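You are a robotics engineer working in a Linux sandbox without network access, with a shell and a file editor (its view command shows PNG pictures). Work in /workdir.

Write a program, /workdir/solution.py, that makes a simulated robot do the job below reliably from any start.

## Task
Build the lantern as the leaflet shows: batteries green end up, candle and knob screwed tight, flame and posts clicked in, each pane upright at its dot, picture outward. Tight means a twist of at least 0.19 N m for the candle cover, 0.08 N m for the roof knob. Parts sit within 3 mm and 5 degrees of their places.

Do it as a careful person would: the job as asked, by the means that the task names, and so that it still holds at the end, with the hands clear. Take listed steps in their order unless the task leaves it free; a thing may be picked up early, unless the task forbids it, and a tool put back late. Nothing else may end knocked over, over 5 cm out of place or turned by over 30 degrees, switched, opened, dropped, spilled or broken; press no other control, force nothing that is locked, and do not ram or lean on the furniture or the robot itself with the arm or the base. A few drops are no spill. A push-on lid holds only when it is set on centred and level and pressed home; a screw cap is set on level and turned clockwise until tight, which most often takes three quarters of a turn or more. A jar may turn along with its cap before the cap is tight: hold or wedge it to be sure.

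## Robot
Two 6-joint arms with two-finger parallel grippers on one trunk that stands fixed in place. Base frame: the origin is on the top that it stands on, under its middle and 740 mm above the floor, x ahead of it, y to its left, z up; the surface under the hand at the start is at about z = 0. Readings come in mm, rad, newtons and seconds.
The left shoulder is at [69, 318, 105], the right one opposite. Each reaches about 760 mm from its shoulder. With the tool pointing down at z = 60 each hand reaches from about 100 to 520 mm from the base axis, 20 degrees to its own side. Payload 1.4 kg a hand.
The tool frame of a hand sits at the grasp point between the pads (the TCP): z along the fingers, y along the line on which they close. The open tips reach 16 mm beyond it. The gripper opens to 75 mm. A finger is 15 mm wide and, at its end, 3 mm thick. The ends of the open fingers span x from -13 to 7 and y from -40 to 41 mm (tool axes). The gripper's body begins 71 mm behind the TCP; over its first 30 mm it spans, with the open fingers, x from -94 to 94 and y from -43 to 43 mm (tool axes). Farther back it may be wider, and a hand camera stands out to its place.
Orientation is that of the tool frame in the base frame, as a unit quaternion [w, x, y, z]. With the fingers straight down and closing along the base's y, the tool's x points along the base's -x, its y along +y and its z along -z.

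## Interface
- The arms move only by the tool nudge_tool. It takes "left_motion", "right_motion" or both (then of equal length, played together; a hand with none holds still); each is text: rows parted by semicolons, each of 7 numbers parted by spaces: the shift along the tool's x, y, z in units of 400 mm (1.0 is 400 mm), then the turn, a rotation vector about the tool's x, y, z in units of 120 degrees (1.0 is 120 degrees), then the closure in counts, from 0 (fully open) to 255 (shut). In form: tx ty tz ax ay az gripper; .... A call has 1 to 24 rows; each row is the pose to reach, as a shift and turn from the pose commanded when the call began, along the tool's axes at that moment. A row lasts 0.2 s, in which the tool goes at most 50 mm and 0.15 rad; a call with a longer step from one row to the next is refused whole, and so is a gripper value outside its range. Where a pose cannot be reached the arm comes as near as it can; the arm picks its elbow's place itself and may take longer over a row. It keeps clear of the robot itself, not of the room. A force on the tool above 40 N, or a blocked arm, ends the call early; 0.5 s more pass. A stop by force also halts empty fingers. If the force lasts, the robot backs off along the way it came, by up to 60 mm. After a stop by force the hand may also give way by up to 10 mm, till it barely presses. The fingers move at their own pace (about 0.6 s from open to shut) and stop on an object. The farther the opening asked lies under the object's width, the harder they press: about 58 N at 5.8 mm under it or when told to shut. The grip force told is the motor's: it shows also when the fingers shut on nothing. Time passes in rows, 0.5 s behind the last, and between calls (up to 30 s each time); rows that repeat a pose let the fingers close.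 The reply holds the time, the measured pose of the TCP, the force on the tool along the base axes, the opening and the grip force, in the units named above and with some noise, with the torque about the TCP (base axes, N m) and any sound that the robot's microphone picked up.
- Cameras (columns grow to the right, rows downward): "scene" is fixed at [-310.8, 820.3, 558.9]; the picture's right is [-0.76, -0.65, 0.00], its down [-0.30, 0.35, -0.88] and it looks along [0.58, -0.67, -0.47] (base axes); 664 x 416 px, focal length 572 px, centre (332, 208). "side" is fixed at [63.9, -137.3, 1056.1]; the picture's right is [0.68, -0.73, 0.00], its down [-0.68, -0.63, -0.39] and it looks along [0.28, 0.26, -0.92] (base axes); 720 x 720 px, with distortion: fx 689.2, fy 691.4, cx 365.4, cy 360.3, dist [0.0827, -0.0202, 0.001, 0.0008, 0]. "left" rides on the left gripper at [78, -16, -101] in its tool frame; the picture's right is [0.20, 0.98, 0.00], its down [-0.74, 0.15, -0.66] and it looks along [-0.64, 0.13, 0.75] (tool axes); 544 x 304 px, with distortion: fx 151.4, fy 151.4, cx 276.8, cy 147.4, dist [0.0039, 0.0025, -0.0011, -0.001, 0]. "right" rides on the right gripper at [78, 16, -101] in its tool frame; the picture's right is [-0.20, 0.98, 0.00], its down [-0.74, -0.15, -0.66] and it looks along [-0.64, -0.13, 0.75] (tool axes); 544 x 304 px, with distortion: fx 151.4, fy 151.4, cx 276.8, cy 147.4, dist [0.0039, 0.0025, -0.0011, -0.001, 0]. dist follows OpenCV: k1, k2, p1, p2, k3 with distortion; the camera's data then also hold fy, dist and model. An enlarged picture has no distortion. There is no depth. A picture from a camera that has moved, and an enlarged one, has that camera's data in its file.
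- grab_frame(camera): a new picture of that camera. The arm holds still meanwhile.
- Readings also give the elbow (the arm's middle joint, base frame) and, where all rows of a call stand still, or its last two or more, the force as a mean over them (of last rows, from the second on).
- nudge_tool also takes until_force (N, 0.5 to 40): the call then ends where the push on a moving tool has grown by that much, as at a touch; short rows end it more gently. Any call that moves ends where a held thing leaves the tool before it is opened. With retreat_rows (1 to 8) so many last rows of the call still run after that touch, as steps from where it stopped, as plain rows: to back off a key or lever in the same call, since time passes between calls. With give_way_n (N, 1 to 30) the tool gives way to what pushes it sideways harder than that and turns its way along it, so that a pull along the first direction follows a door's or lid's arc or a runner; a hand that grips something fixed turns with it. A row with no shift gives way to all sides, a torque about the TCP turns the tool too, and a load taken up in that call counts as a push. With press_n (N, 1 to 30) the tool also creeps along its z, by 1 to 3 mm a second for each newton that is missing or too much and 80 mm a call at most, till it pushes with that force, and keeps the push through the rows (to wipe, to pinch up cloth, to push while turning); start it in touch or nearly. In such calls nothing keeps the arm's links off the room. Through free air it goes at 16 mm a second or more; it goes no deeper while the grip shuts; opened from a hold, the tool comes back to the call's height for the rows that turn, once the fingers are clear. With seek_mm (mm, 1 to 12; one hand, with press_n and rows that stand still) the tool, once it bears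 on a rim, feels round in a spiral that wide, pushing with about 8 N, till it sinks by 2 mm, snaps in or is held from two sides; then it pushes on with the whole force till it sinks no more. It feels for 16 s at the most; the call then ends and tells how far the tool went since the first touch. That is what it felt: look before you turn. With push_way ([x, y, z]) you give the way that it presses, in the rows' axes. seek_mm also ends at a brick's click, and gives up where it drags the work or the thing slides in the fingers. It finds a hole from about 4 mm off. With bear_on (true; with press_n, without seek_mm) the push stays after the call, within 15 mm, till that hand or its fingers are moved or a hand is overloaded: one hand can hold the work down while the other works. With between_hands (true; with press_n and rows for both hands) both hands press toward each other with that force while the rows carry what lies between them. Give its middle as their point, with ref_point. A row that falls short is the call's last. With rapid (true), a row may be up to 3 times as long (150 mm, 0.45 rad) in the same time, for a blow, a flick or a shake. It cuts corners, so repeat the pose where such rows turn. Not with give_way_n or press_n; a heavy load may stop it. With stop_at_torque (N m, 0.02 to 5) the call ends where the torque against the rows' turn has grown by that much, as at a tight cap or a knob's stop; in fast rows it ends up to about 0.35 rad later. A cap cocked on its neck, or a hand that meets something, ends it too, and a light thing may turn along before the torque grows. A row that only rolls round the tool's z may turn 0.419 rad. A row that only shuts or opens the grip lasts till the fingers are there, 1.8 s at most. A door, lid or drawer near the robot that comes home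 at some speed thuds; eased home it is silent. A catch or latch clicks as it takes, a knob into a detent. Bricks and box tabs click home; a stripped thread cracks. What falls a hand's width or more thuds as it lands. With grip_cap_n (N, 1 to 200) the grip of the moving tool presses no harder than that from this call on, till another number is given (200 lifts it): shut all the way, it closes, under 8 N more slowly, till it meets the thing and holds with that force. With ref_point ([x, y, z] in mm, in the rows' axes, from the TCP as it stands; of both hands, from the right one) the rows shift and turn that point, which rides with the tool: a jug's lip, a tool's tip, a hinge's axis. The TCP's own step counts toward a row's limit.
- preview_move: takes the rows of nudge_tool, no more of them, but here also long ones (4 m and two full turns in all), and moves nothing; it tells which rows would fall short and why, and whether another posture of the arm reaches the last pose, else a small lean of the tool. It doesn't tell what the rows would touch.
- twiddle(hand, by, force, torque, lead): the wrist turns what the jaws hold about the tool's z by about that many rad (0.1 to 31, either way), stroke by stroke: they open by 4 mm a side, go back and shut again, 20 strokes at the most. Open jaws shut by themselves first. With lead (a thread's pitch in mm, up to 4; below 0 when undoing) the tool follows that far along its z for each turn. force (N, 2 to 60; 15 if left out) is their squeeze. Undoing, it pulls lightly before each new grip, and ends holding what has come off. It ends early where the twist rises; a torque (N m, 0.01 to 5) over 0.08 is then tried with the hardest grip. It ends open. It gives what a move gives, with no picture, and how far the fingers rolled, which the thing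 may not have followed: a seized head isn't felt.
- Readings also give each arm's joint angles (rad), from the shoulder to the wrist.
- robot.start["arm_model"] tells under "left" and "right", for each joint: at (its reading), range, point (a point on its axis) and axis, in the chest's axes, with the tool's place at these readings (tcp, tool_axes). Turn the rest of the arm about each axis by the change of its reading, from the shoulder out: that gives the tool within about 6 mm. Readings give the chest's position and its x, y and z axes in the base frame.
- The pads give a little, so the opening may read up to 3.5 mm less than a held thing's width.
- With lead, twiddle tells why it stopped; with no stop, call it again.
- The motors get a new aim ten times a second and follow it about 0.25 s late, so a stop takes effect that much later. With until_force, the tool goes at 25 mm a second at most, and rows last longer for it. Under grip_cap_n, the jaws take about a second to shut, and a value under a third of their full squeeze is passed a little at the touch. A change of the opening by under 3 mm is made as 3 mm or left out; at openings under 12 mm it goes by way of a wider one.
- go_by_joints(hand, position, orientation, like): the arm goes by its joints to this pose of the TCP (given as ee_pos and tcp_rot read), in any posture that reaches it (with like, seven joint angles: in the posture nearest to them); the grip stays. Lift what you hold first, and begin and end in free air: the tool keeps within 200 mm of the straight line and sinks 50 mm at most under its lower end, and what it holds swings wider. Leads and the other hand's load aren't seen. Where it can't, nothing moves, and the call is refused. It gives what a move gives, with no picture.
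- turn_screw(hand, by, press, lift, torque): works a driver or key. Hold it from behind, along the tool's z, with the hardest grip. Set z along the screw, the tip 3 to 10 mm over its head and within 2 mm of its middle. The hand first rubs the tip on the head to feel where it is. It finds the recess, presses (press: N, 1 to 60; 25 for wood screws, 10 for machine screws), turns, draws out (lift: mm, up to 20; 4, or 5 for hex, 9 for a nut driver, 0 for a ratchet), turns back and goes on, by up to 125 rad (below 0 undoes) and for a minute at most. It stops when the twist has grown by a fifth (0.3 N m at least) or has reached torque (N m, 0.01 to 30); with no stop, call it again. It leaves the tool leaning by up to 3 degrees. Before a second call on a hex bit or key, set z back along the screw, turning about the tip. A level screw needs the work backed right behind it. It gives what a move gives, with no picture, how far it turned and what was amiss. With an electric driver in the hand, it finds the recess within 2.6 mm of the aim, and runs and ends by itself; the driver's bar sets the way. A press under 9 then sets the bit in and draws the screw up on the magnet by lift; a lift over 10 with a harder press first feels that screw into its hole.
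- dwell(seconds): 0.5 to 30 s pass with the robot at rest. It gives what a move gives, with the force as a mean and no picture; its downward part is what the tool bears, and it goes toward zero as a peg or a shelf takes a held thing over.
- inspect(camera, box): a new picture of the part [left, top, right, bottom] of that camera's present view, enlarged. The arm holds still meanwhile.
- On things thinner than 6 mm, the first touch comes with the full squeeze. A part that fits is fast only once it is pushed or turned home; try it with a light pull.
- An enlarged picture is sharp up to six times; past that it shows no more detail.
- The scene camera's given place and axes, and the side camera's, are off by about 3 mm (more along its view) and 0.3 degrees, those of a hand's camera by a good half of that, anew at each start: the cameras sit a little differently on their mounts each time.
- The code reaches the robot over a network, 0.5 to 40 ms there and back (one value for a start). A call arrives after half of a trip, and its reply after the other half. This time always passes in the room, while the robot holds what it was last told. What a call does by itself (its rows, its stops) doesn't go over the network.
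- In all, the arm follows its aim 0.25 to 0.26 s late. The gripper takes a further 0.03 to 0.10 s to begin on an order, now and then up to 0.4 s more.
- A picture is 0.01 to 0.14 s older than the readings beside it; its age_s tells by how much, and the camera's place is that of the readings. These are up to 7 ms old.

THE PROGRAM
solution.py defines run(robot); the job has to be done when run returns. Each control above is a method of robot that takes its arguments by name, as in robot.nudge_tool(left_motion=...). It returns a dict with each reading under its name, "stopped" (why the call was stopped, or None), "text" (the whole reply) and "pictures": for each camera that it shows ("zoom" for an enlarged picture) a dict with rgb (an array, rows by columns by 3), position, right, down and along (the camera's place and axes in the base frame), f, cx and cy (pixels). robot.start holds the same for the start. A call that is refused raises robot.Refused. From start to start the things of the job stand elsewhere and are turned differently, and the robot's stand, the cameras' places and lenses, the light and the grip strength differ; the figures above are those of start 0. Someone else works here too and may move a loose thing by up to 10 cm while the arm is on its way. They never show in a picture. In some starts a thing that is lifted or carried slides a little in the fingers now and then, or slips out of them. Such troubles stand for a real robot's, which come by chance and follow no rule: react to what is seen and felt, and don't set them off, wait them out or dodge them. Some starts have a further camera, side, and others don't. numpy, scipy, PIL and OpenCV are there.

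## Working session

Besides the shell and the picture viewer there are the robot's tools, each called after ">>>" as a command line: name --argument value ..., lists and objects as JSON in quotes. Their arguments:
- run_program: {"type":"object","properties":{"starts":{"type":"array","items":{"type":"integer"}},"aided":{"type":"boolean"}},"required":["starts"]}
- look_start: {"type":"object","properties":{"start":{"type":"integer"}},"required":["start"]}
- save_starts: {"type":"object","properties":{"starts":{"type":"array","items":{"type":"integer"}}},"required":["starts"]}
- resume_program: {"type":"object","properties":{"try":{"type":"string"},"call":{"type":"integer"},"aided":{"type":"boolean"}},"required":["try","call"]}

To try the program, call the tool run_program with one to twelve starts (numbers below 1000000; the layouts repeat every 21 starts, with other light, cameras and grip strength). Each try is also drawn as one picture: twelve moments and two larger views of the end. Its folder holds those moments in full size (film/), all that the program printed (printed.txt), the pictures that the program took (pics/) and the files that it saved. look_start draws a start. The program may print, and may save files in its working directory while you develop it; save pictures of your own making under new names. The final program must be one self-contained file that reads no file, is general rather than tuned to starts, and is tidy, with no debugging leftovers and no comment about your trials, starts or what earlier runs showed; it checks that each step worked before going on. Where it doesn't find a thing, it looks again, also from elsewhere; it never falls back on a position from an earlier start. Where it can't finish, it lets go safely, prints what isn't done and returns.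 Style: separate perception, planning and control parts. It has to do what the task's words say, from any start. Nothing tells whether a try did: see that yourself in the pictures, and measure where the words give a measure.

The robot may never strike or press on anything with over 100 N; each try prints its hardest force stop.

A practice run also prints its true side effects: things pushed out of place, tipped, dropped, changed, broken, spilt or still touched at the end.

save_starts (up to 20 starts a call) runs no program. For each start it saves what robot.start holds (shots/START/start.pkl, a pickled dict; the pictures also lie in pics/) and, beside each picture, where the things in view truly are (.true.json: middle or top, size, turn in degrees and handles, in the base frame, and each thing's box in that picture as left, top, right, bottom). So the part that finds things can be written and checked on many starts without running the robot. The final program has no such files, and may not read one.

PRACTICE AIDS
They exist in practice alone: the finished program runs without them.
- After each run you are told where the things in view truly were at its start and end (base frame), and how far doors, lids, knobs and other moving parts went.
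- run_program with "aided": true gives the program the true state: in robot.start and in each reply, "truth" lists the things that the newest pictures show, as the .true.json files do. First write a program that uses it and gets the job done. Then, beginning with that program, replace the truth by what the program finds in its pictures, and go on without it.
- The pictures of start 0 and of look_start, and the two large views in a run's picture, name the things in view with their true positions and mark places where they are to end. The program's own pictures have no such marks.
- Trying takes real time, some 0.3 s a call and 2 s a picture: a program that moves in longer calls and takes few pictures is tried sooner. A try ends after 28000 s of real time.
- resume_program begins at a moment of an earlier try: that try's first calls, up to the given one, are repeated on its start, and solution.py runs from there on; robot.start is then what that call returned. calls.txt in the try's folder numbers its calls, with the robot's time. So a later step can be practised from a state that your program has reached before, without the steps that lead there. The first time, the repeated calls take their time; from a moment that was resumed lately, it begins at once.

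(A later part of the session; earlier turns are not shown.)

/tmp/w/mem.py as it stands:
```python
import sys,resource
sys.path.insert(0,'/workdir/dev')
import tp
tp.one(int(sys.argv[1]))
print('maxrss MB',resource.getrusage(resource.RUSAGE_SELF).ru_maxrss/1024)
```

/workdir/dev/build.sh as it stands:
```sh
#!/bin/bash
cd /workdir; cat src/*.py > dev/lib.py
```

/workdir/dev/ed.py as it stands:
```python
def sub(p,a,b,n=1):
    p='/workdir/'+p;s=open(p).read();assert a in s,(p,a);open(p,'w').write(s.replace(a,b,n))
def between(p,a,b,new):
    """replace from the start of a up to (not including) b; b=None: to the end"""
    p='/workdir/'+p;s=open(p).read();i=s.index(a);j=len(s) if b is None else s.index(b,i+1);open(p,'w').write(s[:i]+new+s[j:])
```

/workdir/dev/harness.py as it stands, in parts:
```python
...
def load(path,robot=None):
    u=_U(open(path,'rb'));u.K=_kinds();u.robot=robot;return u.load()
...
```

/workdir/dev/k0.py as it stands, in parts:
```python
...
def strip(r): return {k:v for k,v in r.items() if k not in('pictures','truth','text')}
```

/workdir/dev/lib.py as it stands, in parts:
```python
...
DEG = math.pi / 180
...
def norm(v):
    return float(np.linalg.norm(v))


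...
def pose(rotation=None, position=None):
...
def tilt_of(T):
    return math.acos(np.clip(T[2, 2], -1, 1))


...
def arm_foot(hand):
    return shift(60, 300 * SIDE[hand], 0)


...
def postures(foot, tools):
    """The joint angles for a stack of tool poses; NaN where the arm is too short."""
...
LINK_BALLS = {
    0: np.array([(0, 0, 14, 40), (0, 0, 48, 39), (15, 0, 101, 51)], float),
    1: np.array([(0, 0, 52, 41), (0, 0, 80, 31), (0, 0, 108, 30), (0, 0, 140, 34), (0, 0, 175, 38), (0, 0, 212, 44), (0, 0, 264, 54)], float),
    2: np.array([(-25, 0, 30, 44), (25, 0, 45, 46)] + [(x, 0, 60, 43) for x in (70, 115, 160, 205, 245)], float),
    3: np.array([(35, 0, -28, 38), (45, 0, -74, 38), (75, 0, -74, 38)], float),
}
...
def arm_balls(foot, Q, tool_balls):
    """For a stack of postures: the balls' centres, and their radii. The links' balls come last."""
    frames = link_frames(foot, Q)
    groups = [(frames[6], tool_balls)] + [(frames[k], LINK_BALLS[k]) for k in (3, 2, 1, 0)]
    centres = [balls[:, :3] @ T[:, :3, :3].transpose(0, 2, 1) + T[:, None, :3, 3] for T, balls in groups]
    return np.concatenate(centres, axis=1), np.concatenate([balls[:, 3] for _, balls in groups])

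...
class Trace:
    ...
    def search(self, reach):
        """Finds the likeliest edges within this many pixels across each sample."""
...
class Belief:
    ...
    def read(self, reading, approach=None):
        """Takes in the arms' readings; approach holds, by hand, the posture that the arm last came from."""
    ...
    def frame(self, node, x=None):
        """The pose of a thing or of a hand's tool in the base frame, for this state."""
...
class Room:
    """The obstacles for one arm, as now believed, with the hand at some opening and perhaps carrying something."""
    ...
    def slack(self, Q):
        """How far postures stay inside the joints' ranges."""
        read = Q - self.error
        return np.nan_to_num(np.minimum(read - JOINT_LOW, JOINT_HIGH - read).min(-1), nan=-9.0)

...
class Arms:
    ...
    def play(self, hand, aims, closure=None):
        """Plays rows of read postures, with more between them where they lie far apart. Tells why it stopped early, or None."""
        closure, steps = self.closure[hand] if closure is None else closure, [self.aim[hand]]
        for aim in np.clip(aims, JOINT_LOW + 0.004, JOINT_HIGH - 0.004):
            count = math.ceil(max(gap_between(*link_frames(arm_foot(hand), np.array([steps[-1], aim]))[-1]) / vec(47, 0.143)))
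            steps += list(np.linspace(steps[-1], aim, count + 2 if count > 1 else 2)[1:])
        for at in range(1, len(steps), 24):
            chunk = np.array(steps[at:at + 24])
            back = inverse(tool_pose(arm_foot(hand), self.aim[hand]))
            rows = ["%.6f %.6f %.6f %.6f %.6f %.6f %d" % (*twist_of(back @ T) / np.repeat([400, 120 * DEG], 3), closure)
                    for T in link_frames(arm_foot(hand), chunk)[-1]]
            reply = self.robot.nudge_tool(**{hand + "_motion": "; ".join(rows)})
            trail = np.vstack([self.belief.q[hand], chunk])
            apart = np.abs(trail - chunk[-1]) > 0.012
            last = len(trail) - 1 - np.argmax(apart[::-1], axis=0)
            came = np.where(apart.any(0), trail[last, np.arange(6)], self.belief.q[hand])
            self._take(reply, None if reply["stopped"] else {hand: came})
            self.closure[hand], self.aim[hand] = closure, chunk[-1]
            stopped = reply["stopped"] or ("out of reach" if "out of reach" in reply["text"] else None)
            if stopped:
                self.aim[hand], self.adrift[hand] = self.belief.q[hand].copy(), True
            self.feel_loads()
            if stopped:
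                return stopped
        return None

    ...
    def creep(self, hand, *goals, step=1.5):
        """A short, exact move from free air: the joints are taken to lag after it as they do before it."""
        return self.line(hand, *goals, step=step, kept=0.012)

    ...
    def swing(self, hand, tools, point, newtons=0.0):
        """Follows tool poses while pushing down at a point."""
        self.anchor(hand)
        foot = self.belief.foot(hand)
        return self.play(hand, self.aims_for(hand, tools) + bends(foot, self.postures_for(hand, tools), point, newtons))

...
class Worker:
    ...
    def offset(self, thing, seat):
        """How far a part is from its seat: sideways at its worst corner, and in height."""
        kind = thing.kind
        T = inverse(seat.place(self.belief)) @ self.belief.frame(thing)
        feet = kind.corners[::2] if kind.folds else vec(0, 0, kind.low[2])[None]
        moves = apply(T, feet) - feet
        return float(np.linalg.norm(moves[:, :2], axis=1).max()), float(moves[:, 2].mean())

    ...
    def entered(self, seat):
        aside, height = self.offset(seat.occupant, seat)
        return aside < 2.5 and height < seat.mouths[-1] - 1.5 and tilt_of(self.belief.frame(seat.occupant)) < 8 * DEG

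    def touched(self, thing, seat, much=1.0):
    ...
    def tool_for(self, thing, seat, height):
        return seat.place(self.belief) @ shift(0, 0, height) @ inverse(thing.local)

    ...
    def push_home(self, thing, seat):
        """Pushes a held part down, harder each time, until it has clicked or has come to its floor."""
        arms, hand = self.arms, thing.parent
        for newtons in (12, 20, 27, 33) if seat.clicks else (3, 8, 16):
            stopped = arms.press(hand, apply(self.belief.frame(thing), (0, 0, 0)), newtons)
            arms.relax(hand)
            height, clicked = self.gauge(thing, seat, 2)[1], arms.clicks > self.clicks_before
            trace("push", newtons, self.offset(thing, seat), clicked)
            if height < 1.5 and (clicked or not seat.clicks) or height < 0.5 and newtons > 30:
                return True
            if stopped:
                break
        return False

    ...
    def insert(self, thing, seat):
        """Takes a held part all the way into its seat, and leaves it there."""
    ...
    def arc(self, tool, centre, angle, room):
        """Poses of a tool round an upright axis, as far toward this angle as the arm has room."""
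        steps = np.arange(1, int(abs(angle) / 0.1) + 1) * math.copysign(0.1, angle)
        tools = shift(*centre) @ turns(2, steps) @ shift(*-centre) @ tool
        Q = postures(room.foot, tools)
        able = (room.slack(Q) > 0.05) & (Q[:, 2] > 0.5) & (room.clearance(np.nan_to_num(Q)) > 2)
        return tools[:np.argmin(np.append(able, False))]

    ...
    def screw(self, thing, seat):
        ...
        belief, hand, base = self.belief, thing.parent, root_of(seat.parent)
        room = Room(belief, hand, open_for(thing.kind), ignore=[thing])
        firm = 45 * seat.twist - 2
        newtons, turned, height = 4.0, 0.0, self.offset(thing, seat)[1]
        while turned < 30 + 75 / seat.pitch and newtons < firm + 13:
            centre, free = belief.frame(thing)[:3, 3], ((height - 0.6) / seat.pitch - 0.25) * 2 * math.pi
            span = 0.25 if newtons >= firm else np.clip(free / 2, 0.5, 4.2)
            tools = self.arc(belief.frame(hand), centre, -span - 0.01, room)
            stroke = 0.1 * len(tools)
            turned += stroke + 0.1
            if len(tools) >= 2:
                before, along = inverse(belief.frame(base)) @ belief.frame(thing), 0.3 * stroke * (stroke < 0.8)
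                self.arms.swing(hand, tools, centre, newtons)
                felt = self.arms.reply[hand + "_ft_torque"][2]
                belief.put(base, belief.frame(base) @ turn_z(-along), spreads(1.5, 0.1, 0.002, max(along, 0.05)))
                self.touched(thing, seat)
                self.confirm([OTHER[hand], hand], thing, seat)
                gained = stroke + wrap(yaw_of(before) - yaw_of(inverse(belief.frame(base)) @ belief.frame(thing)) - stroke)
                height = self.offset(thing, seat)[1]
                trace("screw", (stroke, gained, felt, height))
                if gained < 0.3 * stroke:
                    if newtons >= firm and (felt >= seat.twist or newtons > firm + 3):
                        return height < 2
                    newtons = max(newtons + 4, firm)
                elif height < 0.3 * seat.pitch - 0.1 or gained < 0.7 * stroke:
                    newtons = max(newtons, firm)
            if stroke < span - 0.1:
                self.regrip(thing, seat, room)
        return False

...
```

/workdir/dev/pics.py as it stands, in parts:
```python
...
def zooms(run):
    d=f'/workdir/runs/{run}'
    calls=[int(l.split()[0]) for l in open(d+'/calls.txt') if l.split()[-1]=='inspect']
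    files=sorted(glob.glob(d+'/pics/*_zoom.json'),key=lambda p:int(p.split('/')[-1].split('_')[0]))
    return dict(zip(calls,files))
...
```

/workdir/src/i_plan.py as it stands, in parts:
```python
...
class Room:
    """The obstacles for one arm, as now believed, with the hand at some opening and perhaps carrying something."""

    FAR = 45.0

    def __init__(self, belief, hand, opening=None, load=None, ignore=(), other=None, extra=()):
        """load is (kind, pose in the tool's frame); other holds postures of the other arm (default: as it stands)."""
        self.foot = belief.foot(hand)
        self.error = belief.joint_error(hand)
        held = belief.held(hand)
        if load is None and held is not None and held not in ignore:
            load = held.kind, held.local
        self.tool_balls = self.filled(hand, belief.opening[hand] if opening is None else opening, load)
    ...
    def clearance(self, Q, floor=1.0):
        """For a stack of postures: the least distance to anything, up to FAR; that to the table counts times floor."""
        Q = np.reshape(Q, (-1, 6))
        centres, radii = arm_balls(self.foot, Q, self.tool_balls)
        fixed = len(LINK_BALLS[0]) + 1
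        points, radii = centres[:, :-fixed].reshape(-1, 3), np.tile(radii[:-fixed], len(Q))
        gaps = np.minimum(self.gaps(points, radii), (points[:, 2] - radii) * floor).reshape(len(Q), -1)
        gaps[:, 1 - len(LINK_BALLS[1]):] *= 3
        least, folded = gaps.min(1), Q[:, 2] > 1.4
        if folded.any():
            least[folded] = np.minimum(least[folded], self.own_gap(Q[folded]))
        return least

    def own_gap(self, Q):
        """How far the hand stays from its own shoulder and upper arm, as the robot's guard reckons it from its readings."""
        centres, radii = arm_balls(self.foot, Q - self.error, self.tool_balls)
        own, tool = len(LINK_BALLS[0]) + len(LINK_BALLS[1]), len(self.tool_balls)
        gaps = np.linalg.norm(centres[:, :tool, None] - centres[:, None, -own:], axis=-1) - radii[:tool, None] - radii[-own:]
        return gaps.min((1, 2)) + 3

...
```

```bash
cd /workdir && cat > /tmp/w/e1.py <<'E'
import sys;sys.path.insert(0,'/workdir/dev')
from ed import *
sub('src/i_plan.py','''        Q = np.reshape(Q, (-1, 6))
        centres, radii = arm_balls(self.foot, Q, self.tool_balls)
        fixed''','''        Q = np.reshape(Q, (-1, 6))
        if len(Q) > self.BATCH:
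            return np.concatenate([self.clearance(Q[at:at + self.BATCH], floor) for at in range(0, len(Q), self.BATCH)])
        centres, radii = arm_balls(self.foot, Q, self.tool_balls)
        fixed''')
sub('src/i_plan.py','''        centres, radii = arm_balls(self.foot, Q - self.error, self.tool_balls)
''','''        if len(Q) > self.BATCH:
            return np.concatenate([self.own_gap(Q[at:at + self.BATCH]) for at in range(0, len(Q), self.BATCH)])
        centres, radii = arm_balls(self.foot, Q - self.error, self.tool_balls)
''')
sub('src/i_plan.py','    FAR = 45.0\n','    FAR, BATCH = 45.0, 300\n')
E
python /tmp/w/e1.py && dev/build.sh; cd /tmp/w; export OMP_NUM_THREADS=1; (python mem.py 105 & python mem.py 121; wait); cd /workdir; dev/ls 035_start144 260 | head -60
```

```text
105 L 0 cpu8 midL0.1 secL0.8 thiR0.5 canL0.1 flaL5.9 posL0.2 posL0.1 posL0.1 posL0.2 SLIDE(3,105) girL0.2 SLIDE(0,90) fisL0.2 SLIDE(0,90) floL0.1 SLIDE(30,90) butL1.9 topR0.1 rooL0.5 knoL3.8
maxrss MB 193.9921875
121 L 16 cpu10 midL0.1 secL0.5 thiL0.4 canL0.1 flaR10.4 STOP90 flaR4.2 posL0.2 posL0.2 posL0.2 posL0.7 SLIDE(22,90) girL0.3 SLIDE(0,90) fisL0.3 SLIDE(0,90) floL0.2 SLIDE(0,90) butL1.3 topL0.2 rooL0.5 knoL3.9
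maxrss MB 190.078125
 plan middle battery [('pick', 0.1)] ['left' '12'] aim [0.25 5.01] down 0 [0.5 -5.08] push 3 [0.33 -0.12] DONE middle battery [0.42 -0.44]=== t90 c151 middle battery
 plan second battery [('pick', 0.7)] ['left' '42'] aim [0.38 5.9] down 0 [0.37 -4.75] push 3 [0.52 0.51] DONE second battery [0.26 -0.41]=== t119 c183 second battery
 plan third battery [('pick', 1.3)] ['right' '32'] aim [1.07 4.22] aim [0.9 3.01] aim [0.33 0.23] down 0 [0.46 -3.19] push 3 [0.05 -0.34] DONE third battery [0.12 -0.58]=== t149 c221 third battery
 plan candle cover [('pick', 0.2)] ['left' '20'] aim [1.55 4.73] aim [0.94 2.97] down 0 [1.37 -4.48] aim [0.66 5.34] down 0 [0.49 -3.91] screw [2. 1.95 0.07 4.17] screw [2.9 2.84 0.05 2.73] screw [0.7 0.68 0.1 2.46] screw [1.1 1.08 0.05 1.76] screw [0.5 0.48 0
 plan flame [('slide', 6.1), ('pick', 6.7), ('shift_over', 10.2)] slid [3.22 0.] plan flame [('pick', 5.2), ('slide', 5.7), ('shift_over', 10.2)] ['left' '80'] jolted shake candle cover 0.28 0.66 39.94 51.05 jolted jolt candle cover 0.28 1.0 39.94 57.82 aim [3
 TROUBLE flame Trouble('the base is not to be found')recover:2824 < mend:2972 < mend:13 < complete:2884=== CP 564 t392 trouble
 jolted jolt flame 0.5 0.90 15.96 26.46 TROUBLE flame Lost('lost sight of the base')confirm:2353 < approach:2491 < insert:2565 < advance:2938 < complete:2889=== CP 571 t404 trouble
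 TROUBLE flame Trouble('the base is not to be found')recover:2824 < mend:2972 < mend:13 < complete:2884=== CP 744 t480 trouble
 TROUBLE flame Lost('lost sight of the base')confirm:2353 < approach:2491 < insert:2565 < advance:2938 < complete:2889=== CP 751 t491 trouble
 TROUBLE flame Trouble('the base is not to be found')recover:2824 < mend:2972 < mend:13 < complete:2884=== CP 926 t579 trouble
 TROUBLE flame Lost('lost sight of the base')confirm:2353 < approach:2491 < insert:2565 < advance:2938 < complete:2889=== CP 933 t590 trouble
 TROUBLE flame Trouble('the base is not to be found')=== END t684 c1110
```

View /workdir/runs/035_start144/film.png

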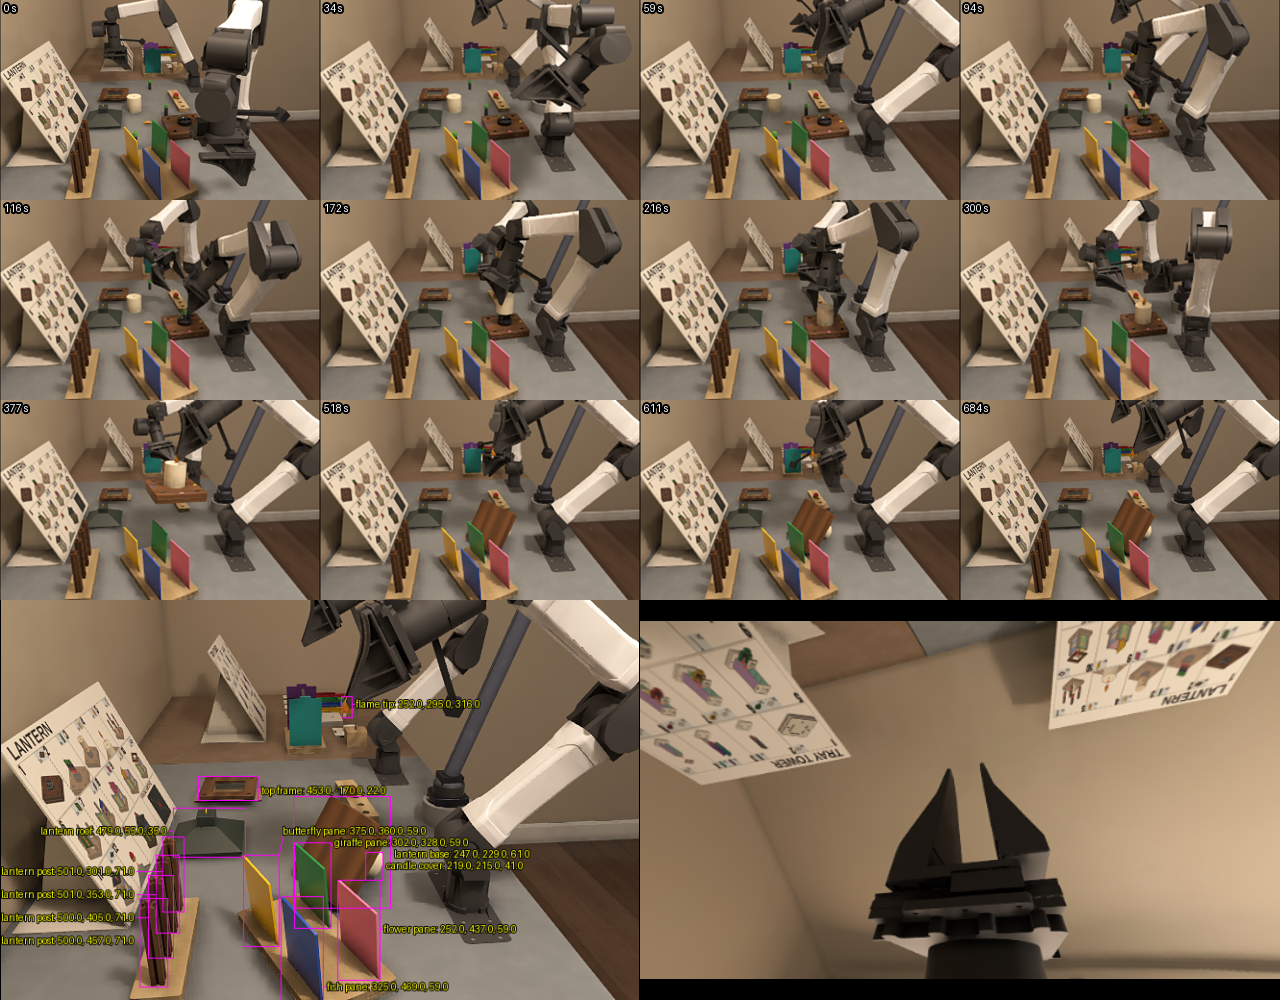

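```bash
cd /workdir && awk '/plan candle cover/,/CP 392/' runs/035_start144/log.txt | grep -v '^  v' | cut -c1-190 | awk '/screw/{f=1} f' | sed -e 's/nudge_tool//' | grep -v 'right rows' | head -130
```

```text
     screw [2.   1.95 0.07 4.17]
  c258 t184.1  left rows1  pos [190.9, 162.3, 77.3] F [0.1, 0.3, -1.2] M [0.09, 0.12, 0.0] w 56.4 54.7  
  c259 t185.0  left rows1  pos [191.2, 162.5, 77.2] F [0.2, 0.6, -0.2] M [-0.01, 0.02, 0.02] w 75.0 0.2  
  c260 t190.4  left rows24  pos [187.2, 161.4, 75.2] F [0.6, 0.3, -1.0] M [-0.03, -0.02, -0.07] w 75.0 0.0  
  c261 t193.4  left rows12  pos [190.7, 158.6, 77.6] F [0.9, -2.7, 1.0] M [0.08, -0.01, -0.08] w 75.0 0.0  
  c264 t194.5  left rows2  pos [189.2, 160.0, 78.0] F [0.4, -1.0, -0.4] M [-0.02, -0.03, 0.0] w 75.0 0.1  
  c265 t195.9  left rows1  pos [189.9, 160.0, 78.8] F [-2.2, 0.5, 0.3] M [-0.09, -0.28, 0.0] w 56.7 54.5  
  c266 t201.2  left rows24  pos [187.1, 164.8, 74.3] F [-1.5, 2.2, 0.2] M [-0.21, -0.08, 0.09] w 56.7 55.0  
  c267 t202.8  left rows5  pos [188.2, 164.4, 75.8] F [-0.3, -0.4, 5.9] M [0.38, 0.53, 0.05] w 56.7 55.5  
     screw [2.9  2.84 0.05 2.73]
  c270 t204.8  left rows7  pos [189.9, 163.2, 77.5] F [-1.7, 0.8, 3.1] M [0.17, 0.1, 0.1] w 56.7 54.4  
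     screw [0.7  0.68 0.1  2.46]
  c273 t205.7  left rows1  pos [189.4, 162.9, 77.7] F [-0.4, -0.7, -0.3] M [0.17, 0.22, -0.04] w 56.7 54.9  
  c274 t206.7  left rows1  pos [189.8, 163.2, 77.5] F [0.5, -0.9, -0.3] M [-0.04, 0.04, 0.01] w 74.8 0.0  
  c275 t212.0  left rows24  pos [185.6, 161.6, 72.7] F [1.5, 1.0, -0.1] M [0.0, -0.01, -0.03] w 74.8 0.2  
  c276 t214.9  left rows12  pos [189.1, 159.0, 76.2] F [1.0, -0.4, 0.5] M [0.02, 0.03, -0.04] w 74.8 0.1  
  c279 t215.8  left rows1  pos [187.9, 159.8, 75.7] F [-1.6, 1.2, -0.9] M [0.02, -0.04, 0.01] w 74.8 0.1  
  c280 t217.2  left rows1  pos [187.6, 159.1, 76.4] F [0.4, 1.1, 0.7] M [-0.06, -0.11, 0.0] w 56.9 54.6  
  c281 t219.9  left rows11  pos [185.2, 161.6, 72.4] F [-1.2, 0.5, 3.0] M [0.0, -0.06, 0.05] w 56.9 54.8  
     screw [1.1  1.08 0.05 1.76]
  c284 t221.6  left rows5  pos [184.6, 162.8, 71.5] F [0.5, -0.2, 2.2] M [-0.19, 0.13, 0.1] w 56.9 54.9  
     screw [0.5  0.48 0.1  1.68]
  c287 t223.1  left rows5  pos [184.3, 163.3, 71.4] F [0.7, -1.4, 2.8] M [0.12, 0.09, 0.07] w 56.9 54.9  left hand out of reach, approached as far as the arm can: row 4 (row 4: the
     screw [0.5  0.3  0.07 1.51]
  c290 t223.9 go_by_joints left rows1  pos [183.8, 162.7, 71.5] F [0.2, -1.2, 1.4] M [0.05, 0.01, 0.05] w 56.9 54.6  
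  c291 t224.7  left rows4  pos [184.0, 163.2, 71.4] F [-0.1, -0.6, 3.5] M [0.04, 0.02, 0.04] w 56.9 54.4  left hand out of reach, approached as far as the arm can: row 1 (row 1: th
     screw [0.2  0.01 0.04 1.47]
  c294 t225.5 go_by_joints left rows1  pos [183.5, 162.4, 71.6] F [0.4, -0.3, 0.2] M [-0.13, -0.06, 0.0] w 56.9 54.5  
  c295 t226.2  left rows4  pos [184.5, 163.4, 71.3] F [0.8, -2.8, 4.0] M [-0.14, -0.08, 0.13] w 56.9 54.6  left hand out of reach, approached as far as the arm can: row 1 (row 1: t
     screw [0.2  0.01 0.13 1.43]
  c298 t227.1 go_by_joints left rows1  pos [184.3, 162.9, 71.5] F [-0.9, -1.0, -0.1] M [0.01, 0.0, 0.07] w 56.9 55.3  
  c299 t227.8  left rows1  pos [183.5, 162.3, 71.3] F [2.5, -2.3, 1.6] M [0.04, 0.03, -0.06] w 56.9 54.7  
  c300 t228.7  left rows1  pos [184.3, 162.6, 71.5] F [-2.0, 0.5, -2.1] M [-0.01, -0.09, 0.05] w 67.0 0.0  
  c301 t230.2  left rows5  pos [185.1, 162.1, 112.1] F [-1.0, 0.1, -1.1] M [-0.01, -0.04, 0.01] w 67.0 0.1  
     DONE candle cover [0.08 1.45]
=== t230 c303 real448 cpu31 candle cover
     plan flame [('slide', 6.1), ('pick', 6.7), ('shift_over', 10.2)]
  c305 t239.0  left rows5  pos [184.5, 162.3, 113.5] F [-3.6, 1.4, -3.0] M [0.07, 0.04, -0.01] w 74.9 0.0  
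  c307 t239.8  left rows1  pos [186.0, 161.7, 106.5] F [1.7, -2.2, 2.2] M [0.06, 0.01, 0.02] w 74.9 0.1  
  c309 t240.8  left rows2  pos [184.8, 161.5, 86.5] F [0.0, -0.1, 1.2] M [0.06, 0.05, 0.02] w 74.9 0.1  
  c311 t241.9  left rows3  pos [183.5, 161.8, 74.7] F [-0.4, -1.2, 1.1] M [0.03, 0.02, 0.01] w 74.9 0.0  
  c313 t243.4  left rows1  pos [183.7, 161.6, 74.7] F [-0.8, -0.6, 0.8] M [0.1, -0.17, -0.01] w 56.9 54.6  
  c314 t245.3  left rows7  pos [184.1, 126.1, 75.3] F [0.0, 2.2, -0.4] M [-0.16, -0.09, 0.0] w 56.9 55.3  
  c315 t246.0  left rows1  pos [184.4, 126.5, 75.3] F [2.9, -2.5, 1.3] M [0.08, 0.02, 0.02] w 56.9 55.4  
  c316 t246.9  left rows1  pos [184.4, 126.4, 75.1] F [0.7, 1.4, -0.8] M [0.02, 0.0, -0.03] w 67.0 0.0  
  c317 t248.5  left rows5  pos [184.2, 127.4, 114.0] F [-1.4, 3.1, -2.9] M [-0.04, -0.05, -0.03] w 67.0 0.1  
     slid [3.22 0.  ]
     plan flame [('pick', 5.2), ('slide', 5.7), ('shift_over', 10.2)] ['left' '80']
  c320 t254.8  left rows9  pos [320.3, 105.3, 61.0] F [3.9, -3.9, 0.7] M [0.11, 0.03, -0.05] w 30.9 0.0  
  c322 t255.6  left rows1  pos [320.3, 105.1, 49.7] F [5.7, -3.0, -0.2] M [-0.04, 0.0, -0.05] w 30.9 0.1  
  c324 t256.6  left rows2  pos [320.9, 104.5, 37.2] F [2.1, -0.1, 1.6] M [0.01, 0.06, -0.04] w 30.9 0.1  
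  c326 t257.9  left rows4  pos [319.7, 104.4, 24.5] F [0.8, -0.3, 0.4] M [-0.02, -0.02, 0.01] w 30.9 0.1  
  c328 t258.9  left rows1  pos [319.1, 104.4, 24.3] F [0.2, -0.4, 1.1] M [0.01, 0.03, 0.01] w 11.1 55.2  
  c329 t260.4  left rows5  pos [319.7, 105.5, 61.1] F [-2.6, 2.6, -1.2] M [-0.04, -0.03, -0.01] w 11.1 54.9  
  c331 t265.2  left rows20  pos [189.6, 122.5, 115.9] F [2.5, 2.9, -2.5] M [0.0, 0.03, -0.07] w 11.1 54.9  
     jolted shake candle cover 0.2857142857142857 0.6666666666666666 39.94398373942362 51.05277282510114
     jolted jolt candle cover 0.2857142857142857 1.0 39.94398373942362 57.82622313675863
  c335 t269.8  left rows2  pos [180.0, 125.7, 109.2] F [0.9, 0.0, -0.6] M [0.02, 0.0, 0.0] w 11.1 55.4  
     aim [3.98 1.41]
  c338 t271.2  left rows3  pos [178.3, 122.4, 111.2] F [-1.3, -1.3, 0.0] M [0.0, -0.04, 0.0] w 11.1 55.0  
     jolted jolt flame 0.5526315789473685 0.7894736842105263 202.7586032259169 212.82403232826792
     aim [0.96 2.4 ]
  c341 t272.1  left rows1  pos [176.9, 122.6, 112.3] F [0.2, -0.2, -0.9] M [0.03, 0.05, 0.01] w 11.1 55.4  
     aim [0.77 3.16]
  c344 t274.2  left rows6  pos [178.4, 122.4, 108.6] F [1.0, 2.3, 1.4] M [-0.02, 0.01, 0.01] w 11.1 55.5  
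     down 0 [ 0.51 -0.06]
  c347 t275.6  left rows4  pos [178.7, 123.8, 108.2] F [1.7, -0.3, 4.4] M [-0.01, -0.07, -0.01] w 11.1 55.1  
     down 4 [ 0.42 -0.43]
  c350 t277.4  left rows5  pos [179.4, 126.2, 106.5] F [0.5, -1.6, 6.3] M [0.02, -0.07, 0.01] w 11.1 55.3  
     down 8 [ 0.41 -1.29]
  c353 t279.2  left rows5  pos [179.8, 129.6, 106.4] F [2.7, -2.2, 10.1] M [-0.02, -0.15, -0.02] w 11.1 54.4  
  c354 t280.5  left rows4  pos [177.8, 125.9, 108.0] F [0.1, -0.1, -0.9] M [-0.02, -0.07, -0.02] w 11.1 55.0  
     push 12 [0.7  5.43] False
  c357 t283.6  left rows12  pos [179.4, 135.5, 103.7] F [1.9, -0.5, 17.0] M [-0.06, -0.31, -0.03] w 11.1 55.0  
  c358 t285.2  left rows5  pos [178.4, 131.9, 106.8] F [-1.3, -1.3, -2.0] M [-0.1, -0.09, -0.05] w 11.1 55.3  
     push 20 [1.72 3.19] False
  c361 t289.2  left rows16  pos [181.3, 144.5, 102.4] F [4.0, -0.4, 24.3] M [-0.07, -0.29, 0.03] w 11.1 54.4  
  c362 t291.1  left rows7  pos [178.8, 138.1, 107.0] F [-3.1, -1.3, 0.5] M [-0.03, 0.07, 0.0] w 11.1 55.3  
     jolted jolt candle cover 0.10714285714285714 1.0 7.926439625255841 33.32576604891846
     push 27 [2.2  2.62] False
  c365 t295.0  left rows18  pos [183.6, 150.7, 103.0] F [6.6, -0.8, 25.3] M [-0.05, -0.32, 0.08] w 11.1 54.6  left hand out of reach, approached as far as the arm can: row 15 (row 
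  c366 t295.8 go_by_joints left rows1  pos [183.1, 144.2, 107.1] F [-2.0, -2.9, 2.0] M [-0.04, 0.1, -0.02] w 11.1 54.6  
  c367 t296.6  left rows1  pos [182.2, 142.9, 106.7] F [1.8, 0.3, -1.4] M [-0.01, -0.02, -0.03] w 11.1 55.1  
     jolted shake candle cover 0.10588235294117647 0.9529411764705882 58.095620754925704 185.41847496270077
     push 33 [1.97 2.2 ] False
  c370 t297.6  left rows1  pos [181.6, 142.5, 106.7] F [3.0, 2.9, -1.5] M [-0.03, -0.07, -0.07] w 11.1 55.0  
  c371 t298.6  left rows1  pos [181.8, 143.4, 107.1] F [1.3, 0.5, -0.4] M [-0.01, 0.04, 0.0] w 22.1 0.1  
  c372 t300.1  left rows5  pos [183.4, 145.3, 147.9] F [0.9, -0.3, -1.0] M [-0.03, 0.04, -0.01] w 22.1 0.0  
     jolted unsettle flame 0.21052631578947367 0.7368421052631579 184.5279034546653 205.02237247709823
     again flame 0.2028115236836951 [0.26 2.71]
  c376 t307.1  left rows14  pos [174.7, 149.9, 146.1] F [-1.2, -1.1, 1.2] M [0.02, -0.02, 0.03] w 31.1 0.1  
     jolted jolt flame 0.25925925925925924 0.875 6.8470351318717855 27.049803245022932
  c378 t308.2  left rows2  pos [187.3, 145.7, 133.4] F [0.3, -2.0, 1.4] M [-0.04, 0.01, 0.05] w 31.1 0.1  
  c380 t309.1  left rows2  pos [186.9, 146.0, 117.8] F [-0.1, -1.4, 0.9] M [0.05, -0.01, 0.03] w 31.1 0.1  
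  c382 t310.3  left rows3  pos [189.0, 146.5, 109.1] F [-0.1, -1.0, 1.2] M [0.04, 0.01, -0.01] w 31.1 0.1  
  c384 t311.3  left rows1  pos [189.1, 146.8, 109.3] F [0.7, -1.2, 1.4] M [-0.08, 0.04, 0.0] w 11.3 54.9  
  c385 t312.8  left rows5  pos [184.2, 152.5, 139.8] F [-1.1, 1.7, -5.6] M [-0.02, 0.02, 0.01] w 11.3 54.7  
  c387 t315.0  left rows8  pos [190.5, 150.2, 128.8] F [-1.6, -1.1, -4.8] M [0.06, 0.06, 0.09] w 11.3 54.8  
     TROUBLE flame Lost('lost sight of the base')
confirm:2353 < approach:2491 < insert:2565 < advance:2938 < complete:2889
=== CP 392 t319 real610 cpu45 trouble
```

```bash
cd /workdir && grep -h 'out of reach' runs/035_start144/log.txt | head -4 | cut -c130-600; cat > /tmp/w/fl.py <<'E'
import glob,re,sys
for r in sorted(glob.glob('/workdir/runs/03[0-9]_*')):
    try: L=open(r+'/log.txt').read().split('\n')
    except: continue
    on=False;out=[]
    for l in L:
        s=l.strip()
        if s.startswith('plan flame'):
            on=True;m=re.search(r"\['(\w+)' '(\d+)'\]",s)
            if m: out.append(m[1][0]+m[2])
        if s.startswith('DONE flame'): on=False;out.append('DONE');
        if on and s.startswith('push'): 
            p=s.replace('[',' ').replace(']',' ').split();out.append(f'p{p[1]}:{float(p[2]):.1f}/{float(p[3]):.1f}{p[4][0]}')
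        if on and s.startswith('again'): out.append('again')
        if on and s.startswith('down'): out.append('d')
        if on and s.startswith('TROUBLE'): out.append('!')
    if out: print(r[-12:],' '.join(out)[:200])
E
python /tmp/w/fl.py
```

```text
of reach, approached as far as the arm can: row 4 (row 4: the arm would meet the robot's body; short by 0.0 mm and 0.07 rad)
 of reach, approached as far as the arm can: row 1 (row 1: the arm would meet the robot's body; short by 4.0 mm and 0.017 rad)
t of reach, approached as far as the arm can: row 1 (row 1: the arm would meet the robot's body; short by 7.0 mm and 0.035 rad)
 out of reach, approached as far as the arm can: row 15 (row 15: the arm would meet the robot's body; short by 6.0 mm and 0.035 rad)
033_start134 l110 ! l110 ! l110 ! l110 ! l110 ! l110 ! l110 ! l110 !
033_start135 r90 l80 d d p12:0.1/4.2F p20:0.5/0.5T DONE
033_start141 r80 d d d p12:0.2/4.8F p20:0.5/2.9F p27:0.5/0.5T DONE
033_start146 l90 r80 d d p12:0.2/4.2F p20:0.4/0.3T DONE
034_start129 l80 d d p12:0.4/3.3F p20:0.8/0.0T DONE
034_start130 r80 d d d p12:0.1/5.3F p20:0.0/0.2T DONE
034_start131 l80 d d p12:0.4/3.9F p20:0.2/0.3T DONE
034_start132 r80 d d d p12:0.1/4.6F p20:0.3/3.1F p27:0.3/0.3T DONE
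034_start136 r110 r80 d d d p12:0.2/5.2F p20:0.6/3.9F p27:0.6/-0.1T DONE
034_start137 l90 r80 d d d p12:0.2/4.6F p20:0.4/3.1F p27:0.6/0.2T DONE
034_start138 l90 r80 d d d p12:0.3/3.8F p20:0.4/0.6T DONE
034_start139 l90 r80 ! l90 r80 d d p12:0.2/4.8F p20:0.5/0.4T DONE
034_start140 l80 d d p12:0.2/4.9F p20:0.5/0.3T DONE
034_start148 l80 d d p12:0.3/4.0F p20:0.5/4.0F again p12:1.1/3.6F p20:1.1/0.3T DONE
034_start155 r85 ! r76 d d d p12:0.4/4.3F p20:0.6/0.1T DONE
035_start142 r90
035_start143 r80 d d p12:0.3/4.7F p20:0.5/2.2F p27:0.6/0.2T DONE
035_start144 l80 d d d p12:0.7/5.4F p20:1.7/3.2F p27:2.2/2.6F p33:2.0/2.2F again ! ! ! ! ! ! ! !
035_start145 r0 d d p12:0.3/3.0F p20:0.6/0.0T DONE
035_start149 r90
035_start152 l80 d d d p12:1.0/4.7F p20:1.3/3.1F p27:1.2/0.1T DONE
035_start154 r80 d d d p12:0.3/4.2F p20:0.5/0.5T DONE
035_start159 r110 r80 d d d p12:0.2/4.2F p20:0.5/0.5T DONE
035_start161 l80 d d d p12:0.2/4.5F p20:0.2/0.6T DONE
035_start169 l80 d d p12:0.6/4.8F again p12:0.9/3.9F p20:0.7/0.3T DONE
035_start176 r85 ! r85 ! r84 ! r84 ! r84 ! r84 ! r84 ! r84 !
```

```bash
cd /workdir && grep -h 'DONE candle\|DONE knob' runs/03[3-5]_*/log.txt | awk '{printf "%s:%s ", substr($2,1,1), $NF}'; echo; ls runs/035_start144/dbg | awk -F_ '$1>=344 && $1<=383' | tr '\n' ' '; cat > /tmp/w/mont.py <<'E'
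import sys,glob,cv2,numpy as np
run=sys.argv[1];fs=[]
for c in sys.argv[2:]:
    fs+=sorted(glob.glob(f'/workdir/runs/{run}/dbg/{int(c):04d}_*.jpg'))[:1]
ims=[]
for f in fs:
    im=cv2.imread(f);s=min(420/im.shape[1],330/im.shape[0]);im=cv2.resize(im,None,fx=s,fy=s,interpolation=cv2.INTER_AREA)
    c=np.zeros((330,420,3),np.uint8);c[:im.shape[0],:im.shape[1]]=im;cv2.putText(c,f[-12:-4],(5,15),0,.5,(0,255,255));ims.append(c)
while len(ims)%3: ims.append(np.zeros_like(ims[0]))
cv2.imwrite('/workdir/view/m.png',np.vstack([np.hstack(ims[i:i+3]) for i in range(0,len(ims),3)]))
E
python /tmp/w/mont.py 035_start144 352 356 360 364 369 374
```

```text
c:] c:0.55] k:0.27] c:0.52] k:0.15] c:0.46] k:0.12] c:0.42] k:0.18] c:0.56] k:-0.02] c:0.35] c:0.46] k:0.36] c:0.55] k:0.34] c:0.38] k:0.04] c:0.37] c:0.45] k:0.35] c:0.52] c:0.68] c:0.54] c:0.48] c:0.52] k:0.22] c:1.45] c:0.35] k:0.23] c:0.47] c:0.38] c:0.38] k:0.16] c:0.52] k:0.06] c:0.43] k:0.31] c:0.53] c:0.59] k:0.17] c:0.38] 
0345_114.jpg 0346_115.jpg 0348_116.jpg 0349_117.jpg 0351_118.jpg 0352_119.jpg 0355_120.jpg 0356_121.jpg 0359_122.jpg 0360_123.jpg 0363_124.jpg 0364_125.jpg 0368_126.jpg 0369_127.jpg 0373_128.jpg 0374_129.jpg 0377_130.jpg 0379_131.jpg 0381_132.jpg 0383_133.jpg 
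```

View /workdir/view/m.png

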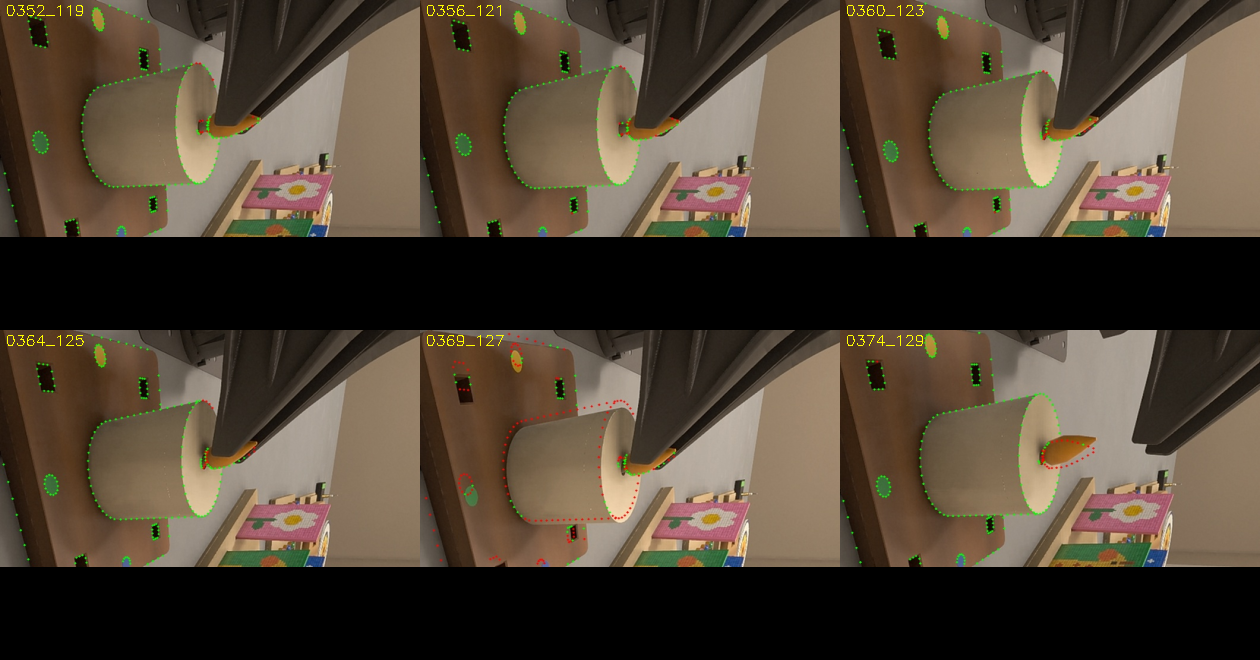

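```bash
cd /tmp/w && cat /workdir/dev/pics.py; cat > g1.py <<'E'
import sys,json;sys.path.insert(0,'/workdir/dev')
from lib import *;import harness as H,pics
np.set_printoptions(precision=2,suppress=True)
b,seat=H.load('/workdir/runs/035_start144/cp/392.pkl')
Z=pics.zooms('035_start144')
for c in (282,283,285,286,288,289,292,293,296,297):
    d=json.load(open(Z[c]));print(c,{k:(np.round(v,2).tolist() if isinstance(v,list) else v) for k,v in d.items() if k in('position','camera','along','of')})
E
python g1.py; grep -n "class Eyes" -A40 /workdir/src/g_eyes.py | head -70
```

```text
"""dev: the pictures of a run, by call number"""
import glob,json,re,cv2,numpy as np
def zooms(run):
    d=f'/workdir/runs/{run}'
    calls=[int(l.split()[0]) for l in open(d+'/calls.txt') if l.split()[-1]=='inspect']
    files=sorted(glob.glob(d+'/pics/*_zoom.json'),key=lambda p:int(p.split('/')[-1].split('_')[0]))
    return dict(zip(calls,files))
def picture(path):
    p=json.load(open(path));p['rgb']=cv2.imread(path[:-5]+'.png')[...,::-1];return p
282 {'position': [89.3, -86.0, 202.3], 'along': [0.61, 0.43, -0.66]}
283 {'position': [81.3, 153.7, 147.2], 'along': [0.84, 0.07, -0.54]}
285 {'position': [89.3, -86.1, 202.3], 'along': [0.61, 0.43, -0.66]}
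286 {'position': [92.1, 206.6, 148.5], 'along': [0.75, -0.35, -0.56]}
288 {'position': [89.3, -86.1, 202.3], 'along': [0.61, 0.43, -0.66]}
289 {'position': [111.1, 235.1, 148.2], 'along': [0.6, -0.57, -0.56]}
292 {'position': [89.3, -86.1, 202.3], 'along': [0.61, 0.43, -0.66]}
293 {'position': [112.0, 236.1, 148.3], 'along': [0.59, -0.58, -0.56]}
296 {'position': [89.3, -86.1, 202.3], 'along': [0.61, 0.43, -0.66]}
297 {'position': [113.3, 237.2, 148.3], 'along': [0.58, -0.59, -0.56]}
7:class Eyes:
8-    """Takes pictures and corrects the belief by them."""
9-
10-    ENOUGH, GOOD = 0.42, 0.7
11-    BLUR = vec(0.08, 0.08, 0.08, 0.0015, 0.0015, 0.0015)
12-
13-    def __init__(self, robot, belief):
14-        self.robot, self.belief = robot, belief
15-        self.lenses = {name: View(name, picture) for name, picture in robot.start["pictures"].items()}
16-
17-    def eye(self, camera):
18-        return self.belief.frame(self.belief.cameras[camera])
19-
20-    def part(self, camera, box):
21-        reply = self.robot.inspect(camera=camera, box=[int(round(v)) for v in box])
22-        return View(camera, reply["pictures"]["zoom"], self.lenses[camera].grey)
23-
24-    def panorama(self, camera):
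25-        """All that a camera sees, pieced together from enlarged pictures."""
26-        lens, count = self.lenses[camera], 3 if camera in HANDS else 2
27-        size = vec(lens.width, lens.height)
28-        span = size / (count - 0.1)
29-        corners = itertools.product(*np.linspace(0, size - span, count).T)
30-        tiles = [self.robot.inspect(camera=camera, box=[int(v) for v in (*low, *(low + span))])["pictures"]["zoom"] for low in corners]
31-        focal = tiles[0]["f"]
32-        gain = focal / lens.focal[0]
33-        centre, canvas = (lens.centre + 0.5) * gain, np.zeros((*(size[::-1] * gain).astype(int), 3), np.uint8)
34-        for tile in tiles:
35-            k = focal / tile["f"]
36-            warp = np.column_stack([k * np.eye(2), centre - 0.5 - k * vec(tile["cx"] - 0.5, tile["cy"] - 0.5)])
37-            cv2.warpAffine(np.asarray(tile["rgb"], np.uint8), warp, canvas.shape[1::-1], canvas, borderMode=cv2.BORDER_TRANSPARENT)
38-        return View(camera, dict(tiles[0], rgb=canvas, f=focal, fy=focal, cx=centre[0], cy=centre[1]), lens.grey).trimmed(0.022)
39-
40-    def close_up(self, camera, points, margin):
41-        """An enlarged picture of these points and so many mm around them; None if they are out of view."""
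42-        lens, local = self.lenses[camera], apply(inverse(self.eye(camera)), points)
43-        pixels = lens.project(local)
44-        seen = lens.inside(pixels, 4)
45-        if not seen.any():
46-            return None
47-        size = vec(lens.width, lens.height)
```

```bash
cd /tmp/w && cat > g1.py <<'E'
import sys,json;sys.path.insert(0,'/workdir/dev')
from lib import *;import harness as H,pics
np.set_printoptions(precision=2,suppress=True)
b,seat=H.load('/workdir/runs/035_start144/cp/392.pkl')
Z=pics.zooms('035_start144')
st=json.load(open('/workdir/start0/pics/000_left.json'))
def cam(d): return pose(np.column_stack([d['right'],d['down'],d['along']]),d['position'])
M=pose(np.column_stack([[0.20,0.98,0],[-0.74,0.15,-0.66],[-0.64,0.13,0.75]]),[78,-16,-101])
for c in (283,286,289,293,297):
    d=json.load(open(Z[c]));T=cam(d)@np.linalg.inv(M);U,_,V=np.linalg.svd(T[:3,:3]);T[:3,:3]=U@V
    q=postures(arm_foot('left'),T)
    r=Room(b,'left',75,ignore=b.things)
    r.error=r.error*0
    cen,rad=arm_balls(r.foot,q,r.tool_balls)
    own, tool = len(LINK_BALLS[0]) + len(LINK_BALLS[1]), len(r.tool_balls)
    g=np.linalg.norm(cen[0,:tool,None]-cen[0,None,-own:],axis=-1)-rad[:tool,None]-rad[-own:]
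    i,j=np.unravel_index(g.argmin(),g.shape)
    print(c,T[:3,3],q,r.own_gap(q),r.tool_balls[i],j)
E
python g1.py
```

```text
283 [186.13 162.44  72.01] [[-0.86 -0.37  2.32  1.01 -0.22 -0.75]] [77.91] [  87.  -18. -111.   20.] 9
286 [186.19 163.05  71.22] [[-0.82 -0.41  2.35  0.94 -0.05 -0.23]] [27.95] [  87.  -18. -111.   20.] 9
289 [185.63 163.15  70.82] [[-0.79 -0.41  2.35  0.93  0.06  0.09]] [10.76] [  87.  -18. -111.   20.] 9
293 [185.42 163.03  70.88] [[-0.79 -0.41  2.35  0.94  0.07  0.1 ]] [10.6] [  87.  -18. -111.   20.] 9
297 [185.72 163.19  70.84] [[-0.79 -0.41  2.35  0.94  0.07  0.12]] [10.53] [  87.  -18. -111.   20.] 9
```

```bash
cd /workdir && cat > /tmp/w/e2.py <<'E'
import sys;sys.path.insert(0,'/workdir/dev')
from ed import *
sub('src/k_skills.py','''        able = (room.slack(Q) > 0.05) & (Q[:, 2] > 0.5) & (room.clearance(np.nan_to_num(Q)) > 2)
''','''        own = room.own_gap(np.nan_to_num(Q))
        able = (room.slack(Q) > 0.05) & (Q[:, 2] > 0.5) & (room.clearance(np.nan_to_num(Q)) > 2) & (own >= np.minimum(own[:1], 16))
''')
sub('src/k_skills.py','''            stroke = 0.1 * len(tools)
''','''            stroke, stopped = 0.1 * len(tools), None
''')
sub('src/k_skills.py','''                self.arms.swing(hand, tools, centre, newtons)
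''','''                stopped = self.arms.swing(hand, tools, centre, newtons)
''')
sub('src/k_skills.py','''                if gained < 0.3 * stroke:
                    if newtons >= firm and (felt >= seat.twist or newtons > firm + 3):
                        return height < 2
''','''                if gained < 0.3 * stroke and not stopped:
                    if newtons >= firm and (felt >= seat.twist or newtons > firm + 3):
                        return height < 1.1
''')
sub('src/k_skills.py','''            if stroke < span - 0.1:
''','''            if stopped or stroke < span - 0.1:
''')
sub('src/k_skills.py','''        return aside < 2.5 and height < seat.mouths[-1] - 1.5 and tilt_of(self.belief.frame(seat.occupant)) < 8 * DEG
''','''        return aside < 2.5 and height < seat.mouths[-1] - 1.5 and (seat.clicks or tilt_of(self.belief.frame(seat.occupant)) < 8 * DEG)
''')
sub('src/k_skills.py','''        for newtons in (12, 20, 27, 33) if seat.clicks else (3, 8, 16):
''','''        for newtons in (12, 20, 27, 33) if seat.clicks else (3, 8, 16):
            if seat.clicks and tilt_of(self.belief.frame(thing)) > 4 * DEG:
                arms.creep(hand, self.tool_for(thing, seat, self.offset(thing, seat)[1]))
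''')
sub('src/k_skills.py','''trace("push", newtons, self.offset(thing, seat), clicked)''','''trace("push", newtons, self.offset(thing, seat), clicked, round(tilt_of(self.belief.frame(thing)) / DEG))''')
E
python /tmp/w/e2.py && dev/build.sh; cd /tmp/w; cat > p1.py <<'E'
import sys,json;sys.path.insert(0,'/workdir/dev')
from lib import *;import harness as H,tp
b,seat=H.load('/workdir/runs/035_start161/cp/622.pkl')
tp.top(b,'/workdir/view/top.png',[t for t in b.things if t.kind is seat.kind][0])
E
python p1.py; cd /workdir; dev/ls 035_start161 420 | tail -n +10 | head -4
```

```text
 plan giraffe pane [('slide', 7.0)] slid [1.33 0.03] plan giraffe pane [('slide', 5.1)] slid [0.92 0.03] plan giraffe pane [('pick', 4.5), ('slide', 5.0)] ['left' '22'] aim [0.63 4.3] down 0 [1.15 -4.52] lower [0.31 78.42] lower [0.13 50.78] lower [0.58 23.52] push 3 [1.2 1.31] DONE giraffe pane [0.45 -0.04]=== t508 c622 giraffe pane
 plan fish pane [] TROUBLE fish pane Trouble('no way to bring the fish pane to its seat')advance:2953 < complete:2889=== CP 622 t508 trouble
 plan fish pane [] TROUBLE fish pane Trouble('no way to bring the fish pane to its seat')advance:2953 < complete:2889=== CP 623 t509 trouble
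 plan fish pane [] TROUBLE fish pane Trouble('no way to bring the fish pane to its seat')advance:2953 < complete:2889=== CP 623 t509 trouble
```

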